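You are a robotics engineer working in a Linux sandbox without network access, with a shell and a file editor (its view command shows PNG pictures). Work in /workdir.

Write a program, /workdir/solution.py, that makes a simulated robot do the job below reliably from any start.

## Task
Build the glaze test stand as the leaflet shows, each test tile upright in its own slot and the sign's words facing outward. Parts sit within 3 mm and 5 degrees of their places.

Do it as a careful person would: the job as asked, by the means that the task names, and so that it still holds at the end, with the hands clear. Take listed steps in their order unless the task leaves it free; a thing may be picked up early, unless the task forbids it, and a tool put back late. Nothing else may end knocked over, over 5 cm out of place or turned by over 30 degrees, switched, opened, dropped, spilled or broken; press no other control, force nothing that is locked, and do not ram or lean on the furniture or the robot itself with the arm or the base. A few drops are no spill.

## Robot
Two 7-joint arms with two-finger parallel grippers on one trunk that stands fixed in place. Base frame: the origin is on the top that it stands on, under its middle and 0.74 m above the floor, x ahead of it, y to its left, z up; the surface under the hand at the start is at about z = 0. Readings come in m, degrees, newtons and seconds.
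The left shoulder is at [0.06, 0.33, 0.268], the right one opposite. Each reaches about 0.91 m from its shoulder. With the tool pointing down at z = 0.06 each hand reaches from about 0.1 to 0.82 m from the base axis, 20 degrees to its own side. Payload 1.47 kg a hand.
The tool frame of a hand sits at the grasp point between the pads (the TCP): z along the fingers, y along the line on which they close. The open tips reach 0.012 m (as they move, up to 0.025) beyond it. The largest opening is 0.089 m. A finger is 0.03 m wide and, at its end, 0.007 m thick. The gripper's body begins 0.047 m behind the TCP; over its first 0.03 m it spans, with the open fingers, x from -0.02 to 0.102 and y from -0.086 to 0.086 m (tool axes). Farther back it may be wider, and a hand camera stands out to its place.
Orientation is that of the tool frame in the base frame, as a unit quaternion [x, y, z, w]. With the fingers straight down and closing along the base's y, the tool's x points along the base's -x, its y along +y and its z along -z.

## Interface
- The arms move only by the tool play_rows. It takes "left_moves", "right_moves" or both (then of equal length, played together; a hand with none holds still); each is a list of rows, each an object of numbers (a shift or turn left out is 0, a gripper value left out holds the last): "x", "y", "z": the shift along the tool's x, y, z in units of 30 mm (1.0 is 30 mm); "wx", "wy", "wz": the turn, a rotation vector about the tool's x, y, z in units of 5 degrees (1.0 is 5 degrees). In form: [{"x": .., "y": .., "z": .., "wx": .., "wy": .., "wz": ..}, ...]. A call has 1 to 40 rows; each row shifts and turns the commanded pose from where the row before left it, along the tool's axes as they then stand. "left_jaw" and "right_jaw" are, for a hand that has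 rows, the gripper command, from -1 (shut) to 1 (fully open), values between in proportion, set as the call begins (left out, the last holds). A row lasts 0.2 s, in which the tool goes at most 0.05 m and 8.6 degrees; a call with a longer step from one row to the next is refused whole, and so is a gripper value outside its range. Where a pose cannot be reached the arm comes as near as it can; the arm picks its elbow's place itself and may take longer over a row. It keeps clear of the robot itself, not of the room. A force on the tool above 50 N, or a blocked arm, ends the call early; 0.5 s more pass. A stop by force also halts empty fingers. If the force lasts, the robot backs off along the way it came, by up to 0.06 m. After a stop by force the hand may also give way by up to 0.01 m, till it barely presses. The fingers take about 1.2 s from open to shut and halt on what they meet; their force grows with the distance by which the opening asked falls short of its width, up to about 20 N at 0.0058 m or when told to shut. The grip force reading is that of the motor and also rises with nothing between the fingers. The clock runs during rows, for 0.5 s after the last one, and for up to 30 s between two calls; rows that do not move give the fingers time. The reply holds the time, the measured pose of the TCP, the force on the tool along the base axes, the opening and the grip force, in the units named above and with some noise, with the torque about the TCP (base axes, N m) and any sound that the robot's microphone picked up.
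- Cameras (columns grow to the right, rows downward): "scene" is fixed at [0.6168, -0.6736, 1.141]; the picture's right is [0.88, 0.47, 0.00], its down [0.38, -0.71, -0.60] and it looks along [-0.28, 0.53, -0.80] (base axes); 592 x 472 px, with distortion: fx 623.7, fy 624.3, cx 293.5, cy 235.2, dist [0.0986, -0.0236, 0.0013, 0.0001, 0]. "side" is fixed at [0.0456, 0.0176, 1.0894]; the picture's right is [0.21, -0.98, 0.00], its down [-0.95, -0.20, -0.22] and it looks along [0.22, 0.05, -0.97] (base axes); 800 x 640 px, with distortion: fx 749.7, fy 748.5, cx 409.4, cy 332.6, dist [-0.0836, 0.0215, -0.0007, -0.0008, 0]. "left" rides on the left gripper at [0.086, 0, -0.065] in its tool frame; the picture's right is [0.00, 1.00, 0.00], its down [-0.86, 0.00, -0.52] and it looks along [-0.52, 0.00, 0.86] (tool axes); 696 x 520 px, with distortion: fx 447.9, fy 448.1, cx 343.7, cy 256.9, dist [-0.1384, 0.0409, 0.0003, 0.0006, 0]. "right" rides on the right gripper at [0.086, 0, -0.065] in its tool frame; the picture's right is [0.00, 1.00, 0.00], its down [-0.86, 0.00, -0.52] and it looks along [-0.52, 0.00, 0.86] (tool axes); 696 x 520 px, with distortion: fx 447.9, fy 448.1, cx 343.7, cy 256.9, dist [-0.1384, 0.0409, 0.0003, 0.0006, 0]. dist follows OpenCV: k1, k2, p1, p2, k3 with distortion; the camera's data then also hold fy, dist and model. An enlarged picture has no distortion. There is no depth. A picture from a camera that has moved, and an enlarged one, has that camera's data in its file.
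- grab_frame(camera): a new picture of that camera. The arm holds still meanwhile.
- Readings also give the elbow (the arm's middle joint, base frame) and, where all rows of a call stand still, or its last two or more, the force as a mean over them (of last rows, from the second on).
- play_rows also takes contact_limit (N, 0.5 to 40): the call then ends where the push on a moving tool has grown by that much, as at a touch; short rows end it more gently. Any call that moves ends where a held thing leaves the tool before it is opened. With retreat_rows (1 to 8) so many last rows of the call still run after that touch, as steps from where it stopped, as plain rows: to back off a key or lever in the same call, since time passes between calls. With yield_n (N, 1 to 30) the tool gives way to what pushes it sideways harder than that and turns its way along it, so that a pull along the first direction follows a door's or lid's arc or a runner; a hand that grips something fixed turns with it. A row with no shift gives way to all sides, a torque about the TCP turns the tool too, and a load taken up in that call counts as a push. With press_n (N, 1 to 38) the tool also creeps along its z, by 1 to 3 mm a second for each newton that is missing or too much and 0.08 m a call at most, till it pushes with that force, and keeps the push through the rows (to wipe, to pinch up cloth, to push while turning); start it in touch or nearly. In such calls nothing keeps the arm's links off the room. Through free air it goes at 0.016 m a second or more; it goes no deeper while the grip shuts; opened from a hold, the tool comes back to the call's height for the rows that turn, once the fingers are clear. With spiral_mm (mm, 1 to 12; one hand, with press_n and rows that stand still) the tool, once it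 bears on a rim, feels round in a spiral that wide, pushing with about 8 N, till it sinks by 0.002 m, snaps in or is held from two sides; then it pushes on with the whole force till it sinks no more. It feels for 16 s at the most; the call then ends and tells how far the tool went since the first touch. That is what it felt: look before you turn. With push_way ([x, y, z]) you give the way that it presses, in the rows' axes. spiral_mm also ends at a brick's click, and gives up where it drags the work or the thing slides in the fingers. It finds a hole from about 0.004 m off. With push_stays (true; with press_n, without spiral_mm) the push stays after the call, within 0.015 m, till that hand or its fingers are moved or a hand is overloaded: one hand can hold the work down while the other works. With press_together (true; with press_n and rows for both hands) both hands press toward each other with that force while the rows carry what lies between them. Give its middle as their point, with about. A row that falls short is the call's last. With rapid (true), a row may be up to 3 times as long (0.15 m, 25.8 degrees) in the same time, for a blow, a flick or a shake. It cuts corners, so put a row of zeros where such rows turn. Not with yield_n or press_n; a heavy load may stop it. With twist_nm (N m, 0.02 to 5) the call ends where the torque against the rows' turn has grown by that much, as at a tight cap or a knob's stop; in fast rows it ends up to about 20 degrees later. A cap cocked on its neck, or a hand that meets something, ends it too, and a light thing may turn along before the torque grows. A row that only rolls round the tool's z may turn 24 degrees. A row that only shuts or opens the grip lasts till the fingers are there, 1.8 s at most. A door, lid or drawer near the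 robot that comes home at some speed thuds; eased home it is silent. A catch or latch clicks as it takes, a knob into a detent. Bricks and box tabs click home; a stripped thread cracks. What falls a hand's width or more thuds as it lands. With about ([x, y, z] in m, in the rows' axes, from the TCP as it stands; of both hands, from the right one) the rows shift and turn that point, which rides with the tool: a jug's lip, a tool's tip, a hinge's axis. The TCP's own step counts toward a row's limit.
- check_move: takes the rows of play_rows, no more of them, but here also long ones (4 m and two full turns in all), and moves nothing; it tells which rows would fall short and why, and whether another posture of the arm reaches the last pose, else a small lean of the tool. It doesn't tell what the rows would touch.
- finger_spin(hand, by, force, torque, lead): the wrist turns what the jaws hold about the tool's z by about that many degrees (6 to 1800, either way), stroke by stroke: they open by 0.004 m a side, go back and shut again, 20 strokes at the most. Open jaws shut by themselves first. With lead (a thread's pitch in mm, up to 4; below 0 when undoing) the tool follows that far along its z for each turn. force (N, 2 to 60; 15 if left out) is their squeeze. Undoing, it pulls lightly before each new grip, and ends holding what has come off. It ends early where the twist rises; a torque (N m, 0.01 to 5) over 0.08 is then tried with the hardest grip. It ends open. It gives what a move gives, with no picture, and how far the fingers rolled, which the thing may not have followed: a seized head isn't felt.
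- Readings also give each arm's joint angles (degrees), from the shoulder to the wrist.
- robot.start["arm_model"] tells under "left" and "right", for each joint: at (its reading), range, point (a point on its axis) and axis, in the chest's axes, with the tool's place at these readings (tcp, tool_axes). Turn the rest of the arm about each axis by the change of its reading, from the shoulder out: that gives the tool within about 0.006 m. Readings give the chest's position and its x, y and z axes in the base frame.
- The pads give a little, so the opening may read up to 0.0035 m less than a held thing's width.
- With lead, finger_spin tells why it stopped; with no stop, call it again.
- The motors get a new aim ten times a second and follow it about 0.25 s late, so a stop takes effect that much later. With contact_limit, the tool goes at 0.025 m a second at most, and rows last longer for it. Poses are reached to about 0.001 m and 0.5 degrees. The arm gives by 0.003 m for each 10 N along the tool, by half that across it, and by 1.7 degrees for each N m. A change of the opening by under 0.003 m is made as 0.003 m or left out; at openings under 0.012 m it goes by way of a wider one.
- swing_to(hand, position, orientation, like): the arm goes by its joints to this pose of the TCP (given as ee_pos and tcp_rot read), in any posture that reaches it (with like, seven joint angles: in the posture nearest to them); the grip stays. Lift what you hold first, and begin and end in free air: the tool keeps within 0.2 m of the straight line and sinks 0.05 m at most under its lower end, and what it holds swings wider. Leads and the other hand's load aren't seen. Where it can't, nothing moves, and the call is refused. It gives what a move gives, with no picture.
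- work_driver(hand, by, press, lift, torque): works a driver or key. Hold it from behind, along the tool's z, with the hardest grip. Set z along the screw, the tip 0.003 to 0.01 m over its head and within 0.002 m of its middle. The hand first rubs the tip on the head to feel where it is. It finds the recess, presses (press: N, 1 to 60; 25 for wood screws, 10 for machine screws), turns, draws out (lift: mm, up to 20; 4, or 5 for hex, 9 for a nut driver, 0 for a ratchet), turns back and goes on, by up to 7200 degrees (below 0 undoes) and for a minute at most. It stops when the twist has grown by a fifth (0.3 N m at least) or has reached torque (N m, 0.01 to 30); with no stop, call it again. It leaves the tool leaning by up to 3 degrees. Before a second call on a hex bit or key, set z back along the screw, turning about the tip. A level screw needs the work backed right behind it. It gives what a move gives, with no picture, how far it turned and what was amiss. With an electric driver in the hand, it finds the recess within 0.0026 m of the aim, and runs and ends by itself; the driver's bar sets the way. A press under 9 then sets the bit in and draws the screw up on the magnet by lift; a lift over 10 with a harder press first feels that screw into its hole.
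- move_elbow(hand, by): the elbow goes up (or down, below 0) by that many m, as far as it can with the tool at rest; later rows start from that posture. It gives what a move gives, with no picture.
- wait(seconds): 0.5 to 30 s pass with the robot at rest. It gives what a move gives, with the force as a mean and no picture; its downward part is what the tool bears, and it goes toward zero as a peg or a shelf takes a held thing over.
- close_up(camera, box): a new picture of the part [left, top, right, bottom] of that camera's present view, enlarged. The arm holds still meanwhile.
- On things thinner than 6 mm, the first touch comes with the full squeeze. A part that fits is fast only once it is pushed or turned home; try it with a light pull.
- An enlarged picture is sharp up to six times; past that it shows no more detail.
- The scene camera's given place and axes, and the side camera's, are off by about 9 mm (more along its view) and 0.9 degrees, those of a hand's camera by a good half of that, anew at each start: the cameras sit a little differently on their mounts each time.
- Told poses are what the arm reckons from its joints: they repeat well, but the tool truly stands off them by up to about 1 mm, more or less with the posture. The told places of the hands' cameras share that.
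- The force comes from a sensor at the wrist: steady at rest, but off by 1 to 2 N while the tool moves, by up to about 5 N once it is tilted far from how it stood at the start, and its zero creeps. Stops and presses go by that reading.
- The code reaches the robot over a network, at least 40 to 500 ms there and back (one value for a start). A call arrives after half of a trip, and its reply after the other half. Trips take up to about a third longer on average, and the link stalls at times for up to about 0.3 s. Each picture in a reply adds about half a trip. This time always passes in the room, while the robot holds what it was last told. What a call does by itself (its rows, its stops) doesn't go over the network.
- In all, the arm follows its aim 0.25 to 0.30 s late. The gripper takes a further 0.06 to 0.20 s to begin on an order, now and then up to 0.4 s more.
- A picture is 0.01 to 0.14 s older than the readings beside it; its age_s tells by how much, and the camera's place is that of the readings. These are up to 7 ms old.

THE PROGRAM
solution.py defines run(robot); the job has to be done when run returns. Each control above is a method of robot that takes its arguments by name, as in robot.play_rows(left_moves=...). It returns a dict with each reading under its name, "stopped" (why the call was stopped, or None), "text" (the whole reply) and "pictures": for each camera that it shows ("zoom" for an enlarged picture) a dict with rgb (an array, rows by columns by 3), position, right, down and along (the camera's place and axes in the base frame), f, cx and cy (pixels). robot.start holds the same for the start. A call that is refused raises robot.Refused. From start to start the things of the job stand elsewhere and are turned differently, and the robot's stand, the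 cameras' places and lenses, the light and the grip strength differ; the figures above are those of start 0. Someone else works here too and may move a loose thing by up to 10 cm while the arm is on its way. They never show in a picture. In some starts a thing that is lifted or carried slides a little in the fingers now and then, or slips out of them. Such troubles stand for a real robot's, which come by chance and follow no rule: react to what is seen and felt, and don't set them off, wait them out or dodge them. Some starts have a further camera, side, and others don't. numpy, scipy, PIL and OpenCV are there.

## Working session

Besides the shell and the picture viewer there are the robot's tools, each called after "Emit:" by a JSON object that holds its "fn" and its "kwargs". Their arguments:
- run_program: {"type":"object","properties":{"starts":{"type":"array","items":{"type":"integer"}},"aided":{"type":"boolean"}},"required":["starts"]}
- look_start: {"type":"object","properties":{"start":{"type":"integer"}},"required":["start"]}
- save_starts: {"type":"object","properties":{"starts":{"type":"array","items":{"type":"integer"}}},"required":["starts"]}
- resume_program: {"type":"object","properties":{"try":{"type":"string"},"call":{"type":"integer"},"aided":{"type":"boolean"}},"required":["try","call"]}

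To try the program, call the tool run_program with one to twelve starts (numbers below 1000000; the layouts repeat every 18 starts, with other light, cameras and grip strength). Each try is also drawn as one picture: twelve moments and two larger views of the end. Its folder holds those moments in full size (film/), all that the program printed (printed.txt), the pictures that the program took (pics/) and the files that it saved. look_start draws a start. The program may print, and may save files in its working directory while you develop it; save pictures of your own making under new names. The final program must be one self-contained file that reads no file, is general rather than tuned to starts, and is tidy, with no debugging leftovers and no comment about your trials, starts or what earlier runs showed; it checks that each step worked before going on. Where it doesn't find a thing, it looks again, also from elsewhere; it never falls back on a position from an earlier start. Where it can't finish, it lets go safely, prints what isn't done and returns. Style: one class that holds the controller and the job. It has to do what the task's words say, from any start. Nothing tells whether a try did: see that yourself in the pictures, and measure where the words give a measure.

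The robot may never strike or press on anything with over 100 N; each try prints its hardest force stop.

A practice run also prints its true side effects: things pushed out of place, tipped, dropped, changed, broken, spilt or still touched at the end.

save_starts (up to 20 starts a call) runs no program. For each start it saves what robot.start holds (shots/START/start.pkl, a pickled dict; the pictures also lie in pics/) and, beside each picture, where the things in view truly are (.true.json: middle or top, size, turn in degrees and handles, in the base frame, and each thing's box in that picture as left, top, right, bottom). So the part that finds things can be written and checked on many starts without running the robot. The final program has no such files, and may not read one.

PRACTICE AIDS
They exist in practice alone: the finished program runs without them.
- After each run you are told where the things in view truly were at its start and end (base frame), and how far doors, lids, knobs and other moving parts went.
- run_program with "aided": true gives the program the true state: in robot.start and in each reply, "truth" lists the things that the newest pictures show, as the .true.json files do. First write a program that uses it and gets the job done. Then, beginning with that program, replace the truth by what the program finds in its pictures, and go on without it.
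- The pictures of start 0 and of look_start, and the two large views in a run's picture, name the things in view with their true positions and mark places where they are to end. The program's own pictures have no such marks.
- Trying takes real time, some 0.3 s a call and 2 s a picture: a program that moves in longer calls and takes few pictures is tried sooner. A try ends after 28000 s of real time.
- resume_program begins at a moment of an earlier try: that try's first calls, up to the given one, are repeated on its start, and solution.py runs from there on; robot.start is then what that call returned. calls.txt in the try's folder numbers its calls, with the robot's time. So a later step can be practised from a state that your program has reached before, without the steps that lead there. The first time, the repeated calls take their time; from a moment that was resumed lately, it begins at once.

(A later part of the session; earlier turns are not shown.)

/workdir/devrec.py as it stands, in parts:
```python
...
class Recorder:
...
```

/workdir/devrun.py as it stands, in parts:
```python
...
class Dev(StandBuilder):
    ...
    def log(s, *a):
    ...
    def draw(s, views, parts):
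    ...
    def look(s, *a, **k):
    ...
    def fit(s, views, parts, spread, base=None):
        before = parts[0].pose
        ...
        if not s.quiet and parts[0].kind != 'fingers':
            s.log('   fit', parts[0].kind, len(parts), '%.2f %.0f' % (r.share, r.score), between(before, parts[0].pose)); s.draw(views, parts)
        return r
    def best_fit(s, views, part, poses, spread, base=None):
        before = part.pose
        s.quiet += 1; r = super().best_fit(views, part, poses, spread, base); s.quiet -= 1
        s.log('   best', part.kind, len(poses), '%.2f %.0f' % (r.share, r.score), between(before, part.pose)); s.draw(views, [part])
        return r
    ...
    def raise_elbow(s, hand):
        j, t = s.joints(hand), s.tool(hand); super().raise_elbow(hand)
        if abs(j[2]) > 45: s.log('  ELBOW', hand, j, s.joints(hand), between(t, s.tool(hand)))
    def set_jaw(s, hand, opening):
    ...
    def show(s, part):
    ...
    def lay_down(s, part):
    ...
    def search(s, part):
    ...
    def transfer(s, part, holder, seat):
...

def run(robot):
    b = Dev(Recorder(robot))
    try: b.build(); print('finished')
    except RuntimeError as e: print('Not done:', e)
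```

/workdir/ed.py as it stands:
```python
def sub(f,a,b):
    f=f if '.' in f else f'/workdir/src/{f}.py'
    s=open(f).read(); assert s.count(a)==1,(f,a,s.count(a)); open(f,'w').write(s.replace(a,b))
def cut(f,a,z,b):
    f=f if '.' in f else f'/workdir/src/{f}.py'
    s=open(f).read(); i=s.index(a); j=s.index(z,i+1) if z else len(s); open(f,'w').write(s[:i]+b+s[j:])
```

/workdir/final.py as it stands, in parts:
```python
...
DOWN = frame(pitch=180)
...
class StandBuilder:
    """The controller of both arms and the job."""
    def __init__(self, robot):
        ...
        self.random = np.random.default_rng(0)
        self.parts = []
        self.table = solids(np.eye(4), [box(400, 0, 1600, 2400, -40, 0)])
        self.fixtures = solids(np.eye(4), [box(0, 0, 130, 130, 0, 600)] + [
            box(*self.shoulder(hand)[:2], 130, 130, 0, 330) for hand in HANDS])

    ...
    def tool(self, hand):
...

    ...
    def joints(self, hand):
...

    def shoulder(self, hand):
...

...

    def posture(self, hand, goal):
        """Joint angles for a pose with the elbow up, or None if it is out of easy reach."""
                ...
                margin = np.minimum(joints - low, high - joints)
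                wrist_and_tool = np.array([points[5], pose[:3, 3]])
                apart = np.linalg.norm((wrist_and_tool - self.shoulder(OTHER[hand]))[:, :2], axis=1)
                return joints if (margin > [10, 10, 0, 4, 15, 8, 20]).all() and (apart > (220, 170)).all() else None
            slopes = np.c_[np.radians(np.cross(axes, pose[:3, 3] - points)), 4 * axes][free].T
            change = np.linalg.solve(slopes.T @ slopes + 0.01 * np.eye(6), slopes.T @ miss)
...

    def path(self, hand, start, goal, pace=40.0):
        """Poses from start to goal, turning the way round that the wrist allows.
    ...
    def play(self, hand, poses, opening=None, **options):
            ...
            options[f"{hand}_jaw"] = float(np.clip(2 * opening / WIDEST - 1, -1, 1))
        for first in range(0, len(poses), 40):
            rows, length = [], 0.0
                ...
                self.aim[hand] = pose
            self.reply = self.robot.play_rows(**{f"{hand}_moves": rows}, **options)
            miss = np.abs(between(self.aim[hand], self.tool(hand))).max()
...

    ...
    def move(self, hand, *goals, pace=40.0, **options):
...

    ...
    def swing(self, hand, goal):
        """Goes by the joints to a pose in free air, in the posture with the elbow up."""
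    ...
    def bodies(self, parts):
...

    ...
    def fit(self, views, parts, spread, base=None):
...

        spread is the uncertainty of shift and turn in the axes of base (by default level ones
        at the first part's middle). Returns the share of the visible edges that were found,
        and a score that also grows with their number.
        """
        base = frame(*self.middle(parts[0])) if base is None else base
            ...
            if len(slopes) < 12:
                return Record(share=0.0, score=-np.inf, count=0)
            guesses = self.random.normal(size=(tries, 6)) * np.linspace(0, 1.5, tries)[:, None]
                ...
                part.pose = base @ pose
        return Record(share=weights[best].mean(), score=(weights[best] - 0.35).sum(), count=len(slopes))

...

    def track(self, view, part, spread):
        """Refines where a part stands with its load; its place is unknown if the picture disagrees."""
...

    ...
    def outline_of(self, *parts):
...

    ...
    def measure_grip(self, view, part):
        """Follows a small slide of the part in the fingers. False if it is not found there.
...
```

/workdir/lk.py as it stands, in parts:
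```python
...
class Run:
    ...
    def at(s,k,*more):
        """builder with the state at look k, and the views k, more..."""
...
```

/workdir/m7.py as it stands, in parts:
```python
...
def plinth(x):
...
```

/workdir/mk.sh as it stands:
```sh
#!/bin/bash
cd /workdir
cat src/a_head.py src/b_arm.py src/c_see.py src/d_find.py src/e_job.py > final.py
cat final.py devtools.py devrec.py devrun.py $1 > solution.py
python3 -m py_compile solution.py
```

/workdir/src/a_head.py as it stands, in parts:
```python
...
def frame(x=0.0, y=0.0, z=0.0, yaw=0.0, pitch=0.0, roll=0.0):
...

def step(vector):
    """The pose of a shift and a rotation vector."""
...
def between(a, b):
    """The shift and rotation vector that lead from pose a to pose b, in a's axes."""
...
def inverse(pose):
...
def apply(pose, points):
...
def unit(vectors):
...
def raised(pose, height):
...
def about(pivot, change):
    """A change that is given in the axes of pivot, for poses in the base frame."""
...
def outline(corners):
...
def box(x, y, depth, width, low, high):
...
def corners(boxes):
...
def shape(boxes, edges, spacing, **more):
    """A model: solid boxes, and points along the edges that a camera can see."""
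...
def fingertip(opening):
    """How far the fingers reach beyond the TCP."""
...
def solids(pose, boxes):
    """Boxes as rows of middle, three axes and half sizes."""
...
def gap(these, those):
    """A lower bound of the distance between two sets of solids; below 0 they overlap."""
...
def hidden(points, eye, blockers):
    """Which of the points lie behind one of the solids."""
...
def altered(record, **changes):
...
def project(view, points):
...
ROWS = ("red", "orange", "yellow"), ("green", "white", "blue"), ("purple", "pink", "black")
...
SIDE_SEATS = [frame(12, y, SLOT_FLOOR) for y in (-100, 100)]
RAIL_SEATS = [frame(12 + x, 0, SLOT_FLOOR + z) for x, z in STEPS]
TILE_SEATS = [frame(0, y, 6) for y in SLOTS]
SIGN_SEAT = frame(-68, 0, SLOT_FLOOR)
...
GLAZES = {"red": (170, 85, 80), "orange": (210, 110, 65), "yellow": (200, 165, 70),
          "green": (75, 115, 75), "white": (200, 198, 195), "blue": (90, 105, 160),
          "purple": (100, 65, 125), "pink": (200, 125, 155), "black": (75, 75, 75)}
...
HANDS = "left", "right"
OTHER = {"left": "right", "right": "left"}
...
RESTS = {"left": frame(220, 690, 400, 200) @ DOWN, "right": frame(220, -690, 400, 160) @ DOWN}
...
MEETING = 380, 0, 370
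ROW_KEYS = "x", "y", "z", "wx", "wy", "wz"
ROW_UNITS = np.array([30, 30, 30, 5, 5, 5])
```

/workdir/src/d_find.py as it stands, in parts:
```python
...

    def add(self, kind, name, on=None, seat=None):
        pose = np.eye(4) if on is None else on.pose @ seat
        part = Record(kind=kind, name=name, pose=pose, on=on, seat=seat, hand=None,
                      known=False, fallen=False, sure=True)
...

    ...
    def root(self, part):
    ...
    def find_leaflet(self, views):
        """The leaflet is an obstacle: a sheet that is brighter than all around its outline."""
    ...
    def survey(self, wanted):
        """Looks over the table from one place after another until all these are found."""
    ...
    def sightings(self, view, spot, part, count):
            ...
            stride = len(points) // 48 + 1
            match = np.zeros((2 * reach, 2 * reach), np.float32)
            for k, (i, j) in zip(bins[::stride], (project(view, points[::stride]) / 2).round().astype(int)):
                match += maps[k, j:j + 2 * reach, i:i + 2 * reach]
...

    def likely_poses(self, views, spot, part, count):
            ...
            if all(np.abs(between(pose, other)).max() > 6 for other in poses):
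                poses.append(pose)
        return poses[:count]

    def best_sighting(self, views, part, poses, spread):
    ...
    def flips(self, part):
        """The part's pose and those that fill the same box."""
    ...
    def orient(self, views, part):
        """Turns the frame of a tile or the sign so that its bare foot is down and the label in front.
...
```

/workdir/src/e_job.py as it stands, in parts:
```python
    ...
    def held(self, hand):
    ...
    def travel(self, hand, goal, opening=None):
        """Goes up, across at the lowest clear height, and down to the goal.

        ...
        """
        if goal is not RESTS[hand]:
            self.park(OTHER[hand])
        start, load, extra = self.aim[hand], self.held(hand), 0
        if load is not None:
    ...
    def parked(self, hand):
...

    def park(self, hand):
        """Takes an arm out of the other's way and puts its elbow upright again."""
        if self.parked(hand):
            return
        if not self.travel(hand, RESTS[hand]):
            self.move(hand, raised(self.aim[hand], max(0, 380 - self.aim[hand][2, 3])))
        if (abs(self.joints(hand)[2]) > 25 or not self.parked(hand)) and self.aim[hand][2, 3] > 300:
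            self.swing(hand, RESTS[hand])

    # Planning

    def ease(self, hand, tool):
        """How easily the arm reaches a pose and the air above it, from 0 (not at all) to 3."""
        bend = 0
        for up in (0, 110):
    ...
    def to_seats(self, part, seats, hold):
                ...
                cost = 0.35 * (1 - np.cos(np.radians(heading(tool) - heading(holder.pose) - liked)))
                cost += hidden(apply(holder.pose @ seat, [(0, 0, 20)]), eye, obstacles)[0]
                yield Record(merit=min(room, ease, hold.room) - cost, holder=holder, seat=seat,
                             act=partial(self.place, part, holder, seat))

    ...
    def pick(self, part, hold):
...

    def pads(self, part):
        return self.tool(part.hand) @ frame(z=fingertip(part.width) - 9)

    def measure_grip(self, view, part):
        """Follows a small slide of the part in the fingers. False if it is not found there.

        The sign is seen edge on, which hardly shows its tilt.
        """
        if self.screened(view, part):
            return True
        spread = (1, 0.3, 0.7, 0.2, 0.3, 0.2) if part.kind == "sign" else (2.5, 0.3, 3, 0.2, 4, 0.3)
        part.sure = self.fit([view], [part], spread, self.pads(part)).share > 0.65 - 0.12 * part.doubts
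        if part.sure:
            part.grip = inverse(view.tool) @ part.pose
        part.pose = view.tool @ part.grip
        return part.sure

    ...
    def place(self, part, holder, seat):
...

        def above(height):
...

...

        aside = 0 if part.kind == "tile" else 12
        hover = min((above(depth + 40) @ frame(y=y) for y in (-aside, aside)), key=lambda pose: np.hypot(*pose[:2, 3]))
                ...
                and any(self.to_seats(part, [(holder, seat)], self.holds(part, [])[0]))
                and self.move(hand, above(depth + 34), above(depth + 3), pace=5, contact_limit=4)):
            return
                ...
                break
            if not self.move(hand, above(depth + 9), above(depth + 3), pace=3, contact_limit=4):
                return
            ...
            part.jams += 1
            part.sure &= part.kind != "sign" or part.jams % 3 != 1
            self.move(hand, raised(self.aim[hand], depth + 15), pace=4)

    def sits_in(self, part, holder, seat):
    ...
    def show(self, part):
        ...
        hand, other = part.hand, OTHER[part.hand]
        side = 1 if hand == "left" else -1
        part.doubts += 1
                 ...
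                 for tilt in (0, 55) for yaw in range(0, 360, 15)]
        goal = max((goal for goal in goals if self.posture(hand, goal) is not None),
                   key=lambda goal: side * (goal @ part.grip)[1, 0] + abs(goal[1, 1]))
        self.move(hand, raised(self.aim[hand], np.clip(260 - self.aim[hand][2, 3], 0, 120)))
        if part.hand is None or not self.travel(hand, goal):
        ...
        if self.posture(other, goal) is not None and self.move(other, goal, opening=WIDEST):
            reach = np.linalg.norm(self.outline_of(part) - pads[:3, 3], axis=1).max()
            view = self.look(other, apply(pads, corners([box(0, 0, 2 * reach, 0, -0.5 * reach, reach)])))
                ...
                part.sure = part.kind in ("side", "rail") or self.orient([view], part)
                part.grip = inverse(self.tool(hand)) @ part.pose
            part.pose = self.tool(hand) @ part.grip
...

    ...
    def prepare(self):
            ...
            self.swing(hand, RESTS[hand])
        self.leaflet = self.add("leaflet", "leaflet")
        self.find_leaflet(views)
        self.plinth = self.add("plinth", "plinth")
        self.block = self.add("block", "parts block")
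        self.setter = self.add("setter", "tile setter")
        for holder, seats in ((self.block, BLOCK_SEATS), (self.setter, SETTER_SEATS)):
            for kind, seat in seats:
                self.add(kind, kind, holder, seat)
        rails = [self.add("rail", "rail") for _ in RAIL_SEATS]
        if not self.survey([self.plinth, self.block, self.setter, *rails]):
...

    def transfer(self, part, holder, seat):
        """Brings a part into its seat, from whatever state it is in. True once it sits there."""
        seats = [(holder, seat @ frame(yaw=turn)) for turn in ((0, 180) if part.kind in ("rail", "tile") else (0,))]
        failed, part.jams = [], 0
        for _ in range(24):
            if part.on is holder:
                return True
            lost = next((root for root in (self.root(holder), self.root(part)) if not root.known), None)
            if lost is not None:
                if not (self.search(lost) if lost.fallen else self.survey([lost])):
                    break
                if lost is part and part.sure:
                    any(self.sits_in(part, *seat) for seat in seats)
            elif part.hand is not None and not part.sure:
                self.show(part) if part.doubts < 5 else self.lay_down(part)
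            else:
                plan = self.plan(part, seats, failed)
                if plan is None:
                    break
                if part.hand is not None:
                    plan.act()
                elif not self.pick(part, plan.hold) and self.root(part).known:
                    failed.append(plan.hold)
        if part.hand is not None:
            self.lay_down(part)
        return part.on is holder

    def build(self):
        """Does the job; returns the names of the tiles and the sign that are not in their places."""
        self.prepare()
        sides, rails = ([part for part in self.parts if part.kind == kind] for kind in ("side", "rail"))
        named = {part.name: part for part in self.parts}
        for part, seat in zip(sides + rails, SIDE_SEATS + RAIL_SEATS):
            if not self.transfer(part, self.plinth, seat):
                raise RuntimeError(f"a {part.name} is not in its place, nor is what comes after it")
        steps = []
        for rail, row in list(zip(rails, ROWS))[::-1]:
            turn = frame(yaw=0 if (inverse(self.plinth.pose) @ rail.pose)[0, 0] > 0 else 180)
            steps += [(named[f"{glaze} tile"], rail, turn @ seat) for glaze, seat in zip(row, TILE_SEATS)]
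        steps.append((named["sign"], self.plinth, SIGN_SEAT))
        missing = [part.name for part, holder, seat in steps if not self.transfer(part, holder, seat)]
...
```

```bash
cd /workdir && cp -r src old/src019 && python3 - <<'E'
from ed import *
# arms
cut('b_arm','    def posture(self, hand, goal):','        side = 1 if hand','''    def crowding(self, hand, tool):
        """The shift that takes the hand and its camera clear of the other arm's shoulder."""
        offsets = (apply(tool, [(0, 0, 0), (0, 0, -150), (110, 0, -100)]) - self.shoulder(OTHER[hand])) * (1, 1, 0)
        lacks = np.maximum(0, (170, 215, 158) - np.linalg.norm(offsets, axis=1))
        return lacks.max() * unit(offsets[lacks.argmax()])

    def posture(self, hand, goal):
        """Joint angles for a pose with the elbow up, or None if it is out of easy reach."""
        if self.crowding(hand, goal).any():
            return None
''')
cut('b_arm','                wrist_and_tool =','            slopes = np.c_','''                return joints if (margin > [10, 10, 0, 4, 15, 8, 20]).all() else None
''')
sub('b_arm','''            poses.append(pose)
        return poses
''','''            poses.append(frame(*self.crowding(hand, pose)) @ pose)
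        return poses
''')
cut('b_arm','        for first in range(0, len(poses), 40):','            self.reply = self.robot.play_rows','''        poses = list(poses)
        while poses:
            rows, length = [], 0.0
            while poses and len(rows) < 40:
                change = between(self.aim[hand], poses[0])
                count = np.ceil(max(1, np.linalg.norm(change[:3]) / 48, np.linalg.norm(change[3:]) / 8.4))
                self.aim[hand] = poses.pop(0) if count == 1 else self.aim[hand] @ step(change / count)
                rows.append({key: float(v) for key, v in zip(ROW_KEYS, change / count / ROW_UNITS) if abs(v) > 1e-7})
                length += np.linalg.norm(change[:3]) / count
''')
sub('b_arm','[2]) > 45:','[2]) > 55:')
# fits
sub('c_see','''Returns the share of the visible edges that were found,
        and a score that also grows with their number.
''','''Returns the count of visible edge points and the share of
        them that were found.
''')
sub('c_see','Record(share=0.0, score=-np.inf, count=0)','Record(share=0.0, count=0)')
sub('c_see','share=weights[best].mean(), score=(weights[best] - 0.35).sum(), count','share=weights[best].mean(), count')
cut('c_see','    def best_fit(','    def track(','''    def pads(self, part):
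        return self.tool(part.hand) @ frame(z=fingertip(part.width) - 9)

    def fit_held(self, view, part, poses, spread):
        """Fits a held part from each pose, keeps the best match between the pads and returns its share."""
        pads, fits = self.pads(part), []
        for pose in poses:
            part.pose = pose
            fit = self.fit([view], [part], spread, pads)
            if fit.count and gap(solids(pads, [box(0, 0, 26, 1, -25, 9)]), self.bodies([part])) < 0:
                fits.append(altered(fit, pose=part.pose))
        best = max(fits, key=lambda fit: fit.count * (fit.share - 0.5), default=Record(share=0, pose=poses[0]))
        part.pose = best.pose
        return best.share

''')
sub('d_find','''(project(view, points[::stride]) / 2).round().astype(int)):''','''cells):''')
sub('d_find','''            match = np.zeros((2 * reach''','''            cells = (project(view, points[::stride]) / 2).round().astype(int).clip(0, view.edges.shape[1])
            match = np.zeros((2 * reach''')
# job
cut('e_job','    def pads(self, part):','    def measure_grip','')
sub('e_job','''        if goal is not RESTS[hand]:
            self.park(OTHER[hand])
''','''        if goal is not RESTS[hand] and not self.park(OTHER[hand]):
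            return False
''')
cut('e_job','    def park(self, hand):','    # Planning','''    def park(self, hand):
        """Takes an arm out of the other's way and puts its elbow upright again. True if it got there."""
        for _ in range(3):
            if self.parked(hand):
                break
            if not self.travel(hand, RESTS[hand]):
                if not self.move(hand, raised(self.aim[hand], max(0, 380 - self.aim[hand][2, 3]))):
                    inward = frame(*60 * unit(MEETING - self.aim[hand][:3, 3]))
                    self.move(hand, inward @ self.aim[hand], pace=5, contact_limit=4)
            if (abs(self.joints(hand)[2]) > 25 or not self.parked(hand)) and self.aim[hand][2, 3] > 300:
                self.swing(hand, RESTS[hand])
        return self.parked(hand)

''')
sub('e_job','''                cost += hidden(apply(holder.pose @ seat, [(0, 0, 20)]), eye, obstacles)[0]
''','''                mouth = apply(holder.pose @ seat, (0, 0, 20))
                steepness = np.degrees(np.arcsin(unit(eye - mouth)[2]))
                cost += hidden(mouth[None], eye, obstacles)[0] + 0.05 * max(0, abs(steepness - 48) - 15)
''')
cut('e_job','''        spread = (1, 0.3, 0.7''','''        if part.sure:
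            part.grip''','''        if part.kind == "sign":
            share = self.fit_held(view, part, [part.pose], (1, 0.3, 0.7, 0.2, 0.3, 0.2))
        else:
            slides = [raised(part.pose, -slide) for slide in (0, 4, 9, 18)]
            share = self.fit_held(view, part, slides, (2.5, 0.3, 3, 0.2, 4, 0.3))
        part.sure = share > 0.65 - 0.12 * part.doubts
''')
sub('e_job','''        aside = 0 if''','''        def lower(height, pace):
            part.sure = self.move(hand, above(depth + height), above(depth + 3), pace=pace, contact_limit=4)
            return part.sure

        aside = 0 if''')
sub('e_job','''                and self.move(hand, above(depth + 34), above(depth + 3), pace=5, contact_limit=4)):''','''                and lower(34, 5)):''')
sub('e_job','''            if not self.move(hand, above(depth + 9), above(depth + 3), pace=3, contact_limit=4):''','''            if not lower(9, 3):''')
sub('e_job','''            part.sure &= part.kind != "sign" or part.jams % 3 != 1
''','''            if part.jams % 3 == (1 if part.kind == "sign" else 2):
                part.sure = False
''')
sub('e_job','''        goal = max((goal for goal in goals if self.posture(hand, goal) is not None),
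                   key=lambda goal: side * (goal @ part.grip)[1, 0] + abs(goal[1, 1]))
''','''        marked = part.kind in ("tile", "sign")
        goal = max((goal for goal in goals if self.posture(hand, goal) is not None),
                   key=lambda goal: marked * side * (goal @ part.grip)[1, 0] + abs(goal[1, 1]))
''')
cut('e_job','''            reach = np.linalg.norm(self.outline_of(part) - pads''','''                part.grip = inverse(self.tool(hand))''','''            outline = apply(inverse(pads), self.outline_of(part))
            reach, slide = np.linalg.norm(outline, axis=1).max(), max(8, -outline[:, 2].min())
            view = self.look(other, apply(pads, corners([box(0, 0, 2 * reach, 0, -0.5 * reach, reach + slide)])))
            poses = [about(pads, frame(z=z, pitch=pitch)) @ pose
                     for pose in (self.flips(part) if part.kind == "sign" else [held])
                     for z in np.arange(0, slide + 5, 12) for pitch in range(-75, 76, 15)]
            if self.fit_held(view, part, poses, (5, 0, 5, 0, 6, 0)) > 0.4:
                part.sure = not marked or self.orient([view], part)
''')
sub('devrun.py','''    def best_fit(s, views, part, poses, spread, base=None):
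        before = part.pose
        s.quiet += 1; r = super().best_fit(views, part, poses, spread, base); s.quiet -= 1
        s.log('   best', part.kind, len(poses), '%.2f %.0f' % (r.share, r.score), between(before, part.pose)); s.draw(views, [part])''','''    def fit_held(s, view, part, poses, spread):
        before = part.pose
        s.quiet += 1; r = super().fit_held(view, part, poses, spread); s.quiet -= 1
        s.log('   grip', part.kind, len(poses), '%.2f' % r, between(before, part.pose)); s.draw([view], [part])''')
sub('devrun.py',"'%.2f %.0f' % (r.share, r.score), between(before, parts[0].pose)","'%.2f %d' % (r.share, r.count), between(before, parts[0].pose)")
sub('devrun.py',"if abs(j[2]) > 45","if abs(j[2]) > 55")
E
./mk.sh; cat t_plan.py
```

```text
from off import *
exec(source())
PY={0:20,2:70,3:-130,4:20,5:20,6:120,7:-30,8:20,9:-30}
def world(s,rng=None):
    class R: start=pickle.load(open(f'shots/{s}/start.pkl','rb'))
    b=StandBuilder(R); T=truth(s); N={}
    for t in T: N.setdefault(t['name'],[]).append(t)
    def P(t,z=0): return frame(t['centre'][0]*1000,t['centre'][1]*1000,z,t['yaw']+90)
    b.leaflet=b.add('leaflet','leaflet'); b.leaflet.pose=P(N['leaflet'][0])@frame(-96.5) if 'leaflet' in N else frame(500,0)
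    b.plinth=b.add('plinth','plinth'); b.block=b.add('block','block'); b.setter=b.add('setter','setter')
    b.setter.pose=P(N['red test tile'][0]) if s<2 else None
    tiles=[t for t in T if 'tile' in t['name'] and 'setter' not in t['name']]
    c=np.mean([t['centre'] for t in tiles],0)*1000; b.setter.pose=frame(c[0],c[1],0,tiles[0]['yaw']+90)
    b.block.pose=P(N['title sign'][0])@frame(71)
    b.plinth.pose=P(N['slate plinth'][0]) if 'slate plinth' in N else frame(320,PY.get(s,(b.block.pose[1,3]-100+b.setter.pose[1,3]+110)/2))
    for h,seats in((b.block,BLOCK_SEATS),(b.setter,SETTER_SEATS)):
        for k,seat in seats: b.add(k,k,h,seat)
    for t in tiles:
        p=min((p for p in b.parts if p.kind=='tile'),key=lambda p:np.linalg.norm(p.pose[:3,3]-1000*np.array(t['centre']))); p.name=t['name'].replace(' test','')
    for t in N['slotted rail']: b.add('rail','rail').pose=P(t)
    for p in b.parts: p.known=True
    return b
def sequence(b):
    sides,rails=([p for p in b.parts if p.kind==k] for k in('side','rail')); named={p.name:p for p in b.parts}
    for p,s in zip(sides+rails,SIDE_SEATS+RAIL_SEATS): yield p,b.plinth,s
    for rail,row in list(zip(rails,ROWS))[::-1]:
        turn=0 if (inverse(b.plinth.pose)@rail.pose)[0,0]>0 else 180
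        for g,s in zip(row,TILE_SEATS): yield named[g+' tile'],rail,frame(yaw=turn)@s
    yield named['sign'],b.plinth,SIGN_SEAT
if __name__=='__main__':
    for s in map(int,sys.argv[1:]):
        b=world(s); o=[]; t0=time.time(); hid=0; deep=0
        for p,h,seat in sequence(b):
            seats=[(h,seat@frame(yaw=t)) for t in ((0,180) if p.kind in('rail','tile') else (0,))]
            for k in range(3):
                pl=b.plan(p,seats,[])
                if pl is None: o.append(p.name[:4]+':NONE'); break
                name=pl.act.func.__name__; H=pl.hold
                d='%s:%s%.0f/%.1f/%.1f/w%d/y%.0f'%(p.name[:4],H.hand[0],slant(H.pose),H.room,pl.merit,H.width,H.pose[1,3])
                if name=='place' and p.kind=='tile' and pl.holder is h: T_=h.pose@pl.seat@H.pose; hid+=hidden(apply(h.pose@pl.seat,[(0,0,20)]),(raised(T_,15)@CAMERA_MOUNT)[:3,3],b.obstacles([p]))[0]; deep+=(H.pose@frame(z=fingertip(H.width)))[2,3]-15*np.sin(np.radians(slant(H.pose)))<30
                if p.kind=='sign': o.append('z%.0f'%(H.pose[2,3]-24.6))
                if name!='place': o.append(name+'!'+d); break
                p.on,p.pose,p.seat=pl.holder,pl.holder.pose@pl.seat,pl.seat
                if pl.holder is h:
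                    if pl.merit<1.6 or (p.kind=='rail' and abs(H.pose[1,3])>21): o.append(d)
                    break
                o.append('via-'+d)
            if p.on is not h: p.on,p.pose=h,h.pose@seat
        print(s,'%.0fs'%(time.time()-t0),'hid',hid,'deep',deep,*o,flush=True)
```

```bash
cd /workdir && python3 - <<'E'
from ed import *
cut('e_job','    def transfer(self',None,'''    def transfer(self, part, holder, seat):
        """Brings a part into its seat, from whatever state it is in. True once it sits there."""
        seats = [(holder, seat @ frame(yaw=turn)) for turn in ((0, 180) if part.kind in ("rail", "tile") else (0,))]
        failed, part.jams = [], 0
        for _ in range(24):
            if part.on is holder:
                return True
            lost = next((root for root in (self.root(holder), self.root(part)) if not root.known), None)
            if lost is not None:
                if not (self.search(lost) if lost.fallen else self.survey([lost])):
                    break
                if lost is part and part.sure and any(self.sits_in(part, *seat) for seat in seats):
                    return True
            elif part.hand is None or part.sure:
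                plan = self.plan(part, seats, failed)
                if plan is None:
                    break
                if part.hand is not None:
                    plan.act()
                elif not self.pick(part, plan.hold) and self.root(part).known:
                    failed.append(plan.hold)
            elif part.doubts < 5:
                self.show(part)
            else:
                self.lay_down(part)
        if part.hand is not None:
            self.lay_down(part)
        return part.on is holder

    def build(self):
        """Follows the leaflet: the sides, the rails, the tiles from the back row to the front, the sign."""
        self.prepare()
        sides, rails = ([part for part in self.parts if part.kind == kind] for kind in ("side", "rail"))
        named = {part.name: part for part in self.parts}
        for part, seat in zip(sides + rails, SIDE_SEATS + RAIL_SEATS):
            if not self.transfer(part, self.plinth, seat):
                raise RuntimeError(f"a {part.name} could not be put in")
            self.undone.remove(part.name)
        steps = []
        for rail, row in list(zip(rails, ROWS))[::-1]:
            turn = frame(yaw=0 if (inverse(self.plinth.pose) @ rail.pose)[0, 0] > 0 else 180)
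            steps += [(named[f"{glaze} tile"], rail, turn @ seat) for glaze, seat in zip(row, TILE_SEATS)]
        for part, holder, seat in steps + [(named["sign"], self.plinth, SIGN_SEAT)]:
            if self.transfer(part, holder, seat):
                self.undone.remove(part.name)

    def work(self):
        """Builds as far as it can, and ends with the hands empty and clear."""
        try:
            self.build()
        except (RuntimeError, self.robot.Refused) as trouble:
            print("Stopped:", trouble)
        for hand in HANDS:
            self.aim[hand] = self.tool(hand)
            if self.held(hand) is not None:
                self.lay_down(self.held(hand))
            self.park(hand)
        print("Not in place: " + ", ".join(self.undone) if self.undone else "The stand is built.")


def run(robot):
    StandBuilder(robot).work()
''')
sub('e_job','''        self.leaflet = self.add("leaflet", "leaflet")
        self.find_leaflet(views)
        self.plinth = self.add("plinth", "plinth")
        self.block = self.add("block", "parts block")
        self.setter = self.add("setter", "tile setter")
''','''        self.find_leaflet(views)
''')
sub('a_head','''        self.parts = []
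''','''        self.parts = []
        self.leaflet, self.plinth, self.block, self.setter = map(self.add, ("leaflet", "plinth", "block", "setter"))
        self.undone = 2 * ["side"] + 3 * ["rail"] + [f"{glaze} tile" for glaze in GLAZES] + ["sign"]
''')
sub('d_find','def add(self, kind, name, on=None, seat=None):','def add(self, kind, on=None, seat=None):')
sub('d_find','Record(kind=kind, name=name,','Record(kind=kind, name=kind,')
sub('e_job','self.add(kind, kind, holder, seat)','self.add(kind, holder, seat)')
sub('e_job','self.add("rail", "rail")','self.add("rail")')
cut('devrun.py','def run(robot):',None,'''def run(robot):
    Dev(Recorder(robot)).work()
''')
sub('t_plan.py',"b.leaflet=b.add('leaflet','leaflet'); ","")
sub('t_plan.py',"    b.plinth=b.add('plinth','plinth'); b.block=b.add('block','block'); b.setter=b.add('setter','setter')\n","")
sub('t_plan.py',"b.add(k,k,h,seat)","b.add(k,h,seat)")
sub('t_plan.py',"b.add('rail','rail')","b.add('rail')")
E
./mk.sh; (OMP_NUM_THREADS=1 python3 t_plan.py 0 1 2 3 4 5 6 7 8 > /tmp/p1 & OMP_NUM_THREADS=1 python3 t_plan.py 9 10 11 12 13 14 15 16 17 >/tmp/p2; wait); cat /tmp/p1 /tmp/p2 | cut -c1-330
```

```text
0 3s hid 0 deep 9 z19
1 2s hid 0 deep 9 yell:r12/2.5/1.5/w34/y0 z19
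2 8s hid 0 deep 9 gree:r32/3.0/1.3/w34/y0 z23 via-sign:l32/3.0/1.0/w6/y-42 z19
3 7s hid 0 deep 7 rail:l22/2.9/1.6/w28/y-29 blac:r32/1.6/0.6/w34/y0 blue:r32/3.0/1.0/w8/y-13 oran:l12/3.0/1.6/w34/y0 yell:r22/2.7/0.0/w8/y-9 z19
4 2s hid 0 deep 9 z19
5 3s hid 0 deep 9 z19
6 7s hid 0 deep 9 z16 via-sign:l32/1.8/0.0/w6/y42 z19
7 3s hid 0 deep 9 rail:l12/1.8/1.6/w28/y-5 z19
8 4s hid 0 deep 9 gree:r32/3.0/1.3/w34/y0 z19
9 1s hid 0 deep 9 z19
10 4s hid 0 deep 9 yell:r22/2.3/-0.4/w34/y0 z19
11 2s hid 0 deep 9 rail:l12/3.0/2.3/w28/y-25 z19
12 5s hid 0 deep 9 gree:r32/3.0/1.3/w34/y0 z19
13 1s hid 0 deep 9 z19
14 1s hid 0 deep 9 z19
15 5s hid 0 deep 9 rail:l22/3.0/1.7/w28/y-29 z19
16 3s hid 0 deep 8 rail:l12/3.0/2.3/w28/y25 yell:l32/3.0/-0.2/w8/y13 z19
17 6s hid 0 deep 9 yell:r22/2.3/0.2/w34/y0 z19Traceback (most recent call last):
  File "<stdin>", line 72, in <module>
  File "/workdir/ed.py", line 3, in sub
    s=open(f).read(); assert s.count(a)==1,(f,a,s.count(a)); open(f,'w').write(s.replace(a,b))
                             ^^^^^^^^^^^^^
AssertionError: ('/workdir/src/a_head.py', '        self.parts = []\n', 0)
```

```bash
cd /workdir && python3 - <<'E'
from ed import *
sub('b_arm','''        self.parts = []
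''','''        self.parts = []
        self.leaflet, self.plinth, self.block, self.setter = map(self.add, ("leaflet", "plinth", "block", "setter"))
        self.undone = 2 * ["side"] + 3 * ["rail"] + [f"{glaze} tile" for glaze in GLAZES] + ["sign"]
''')
sub('d_find','def add(self, kind, name, on=None, seat=None):','def add(self, kind, on=None, seat=None):')
sub('d_find','Record(kind=kind, name=name,','Record(kind=kind, name=kind,')
sub('e_job','self.add(kind, kind, holder, seat)','self.add(kind, holder, seat)')
sub('e_job','self.add("rail", "rail")','self.add("rail")')
cut('devrun.py','def run(robot):',None,'''def run(robot):
    Dev(Recorder(robot)).work()
''')
sub('t_plan.py',"b.leaflet=b.add('leaflet','leaflet'); ","")
sub('t_plan.py',"    b.plinth=b.add('plinth','plinth'); b.block=b.add('block','block'); b.setter=b.add('setter','setter')\n","")
sub('t_plan.py',"b.add(k,k,h,seat)","b.add(k,h,seat)")
sub('t_plan.py',"b.add('rail','rail')","b.add('rail')")
E
echo "DROPS.update(tile=0.22, side=.3, rail=.25, sign=.7, rows=(5,32), seed=0)" > drops.py
./mk.sh drops.py; python3 t_plan.py 3 10; python3 -m pyflakes final.py 2>/dev/null; awk 'length>120{print FILENAME": "FNR}' final.py; cat > t_smoke.py <<'E'
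from lk import *
R=Run('019_start16'); b,v=R.at(302); p=b.held('right'); print(b.measure_grip(v,p), inverse(p.grip)[:3,3])
class Rob:
    Refused=Exception
    def play_rows(s,**k):
        m=k.get('right_moves'); print(len(m), max(np.linalg.norm([r.get(x,0) for x in 'xyz'])*30 for r in m), max(np.linalg.norm([r.get('w'+x,0) for x in 'xyz'])*5 for r in m))
        T=b.aim['right']; return {**b.reply,'stopped':None,'right_ee_pos':T[:3,3]/1000,'right_tcp_rot':Rotation.from_matrix(T[:3,:3]).as_quat()}
b.robot=Rob(); b.aim['right']=frame(285,245,75,20)@DOWN
P=b.path('right',b.aim['right'],frame(290,240,145,-150)@DOWN); print(np.array([p[:3,3] for p in P])[::2])
print(b.move('right',frame(290,240,145,-150)@DOWN,RESTS['right']))
E
python3 t_smoke.py
```

```text
3 6s hid 0 deep 7 rail:l22/2.9/1.6/w28/y-29 blac:r32/1.6/0.6/w34/y0 blue:r32/3.0/1.0/w8/y-13 oran:l12/3.0/1.6/w34/y0 yell:r22/2.7/0.0/w8/y-9 z19
10 4s hid 0 deep 9 yell:r22/2.3/-0.4/w34/y0 z19
True [ 4.53 -0.13 61.59]
[[285.23 244.77  78.18]
 [300.12 234.41  84.55]
 [310.04 233.89  90.91]
 [306.51 239.76  97.27]
 [289.34 242.91 103.64]
 [287.5  242.5  110.  ]
 [287.95 242.05 116.36]
 [288.41 241.59 122.73]
 [288.86 241.14 129.09]
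 [289.32 240.68 135.45]
 [289.77 240.23 141.82]]
40 39.73974996316866 7.72727272727275
21 33.52642228343156 1.3513513513513646
True
```

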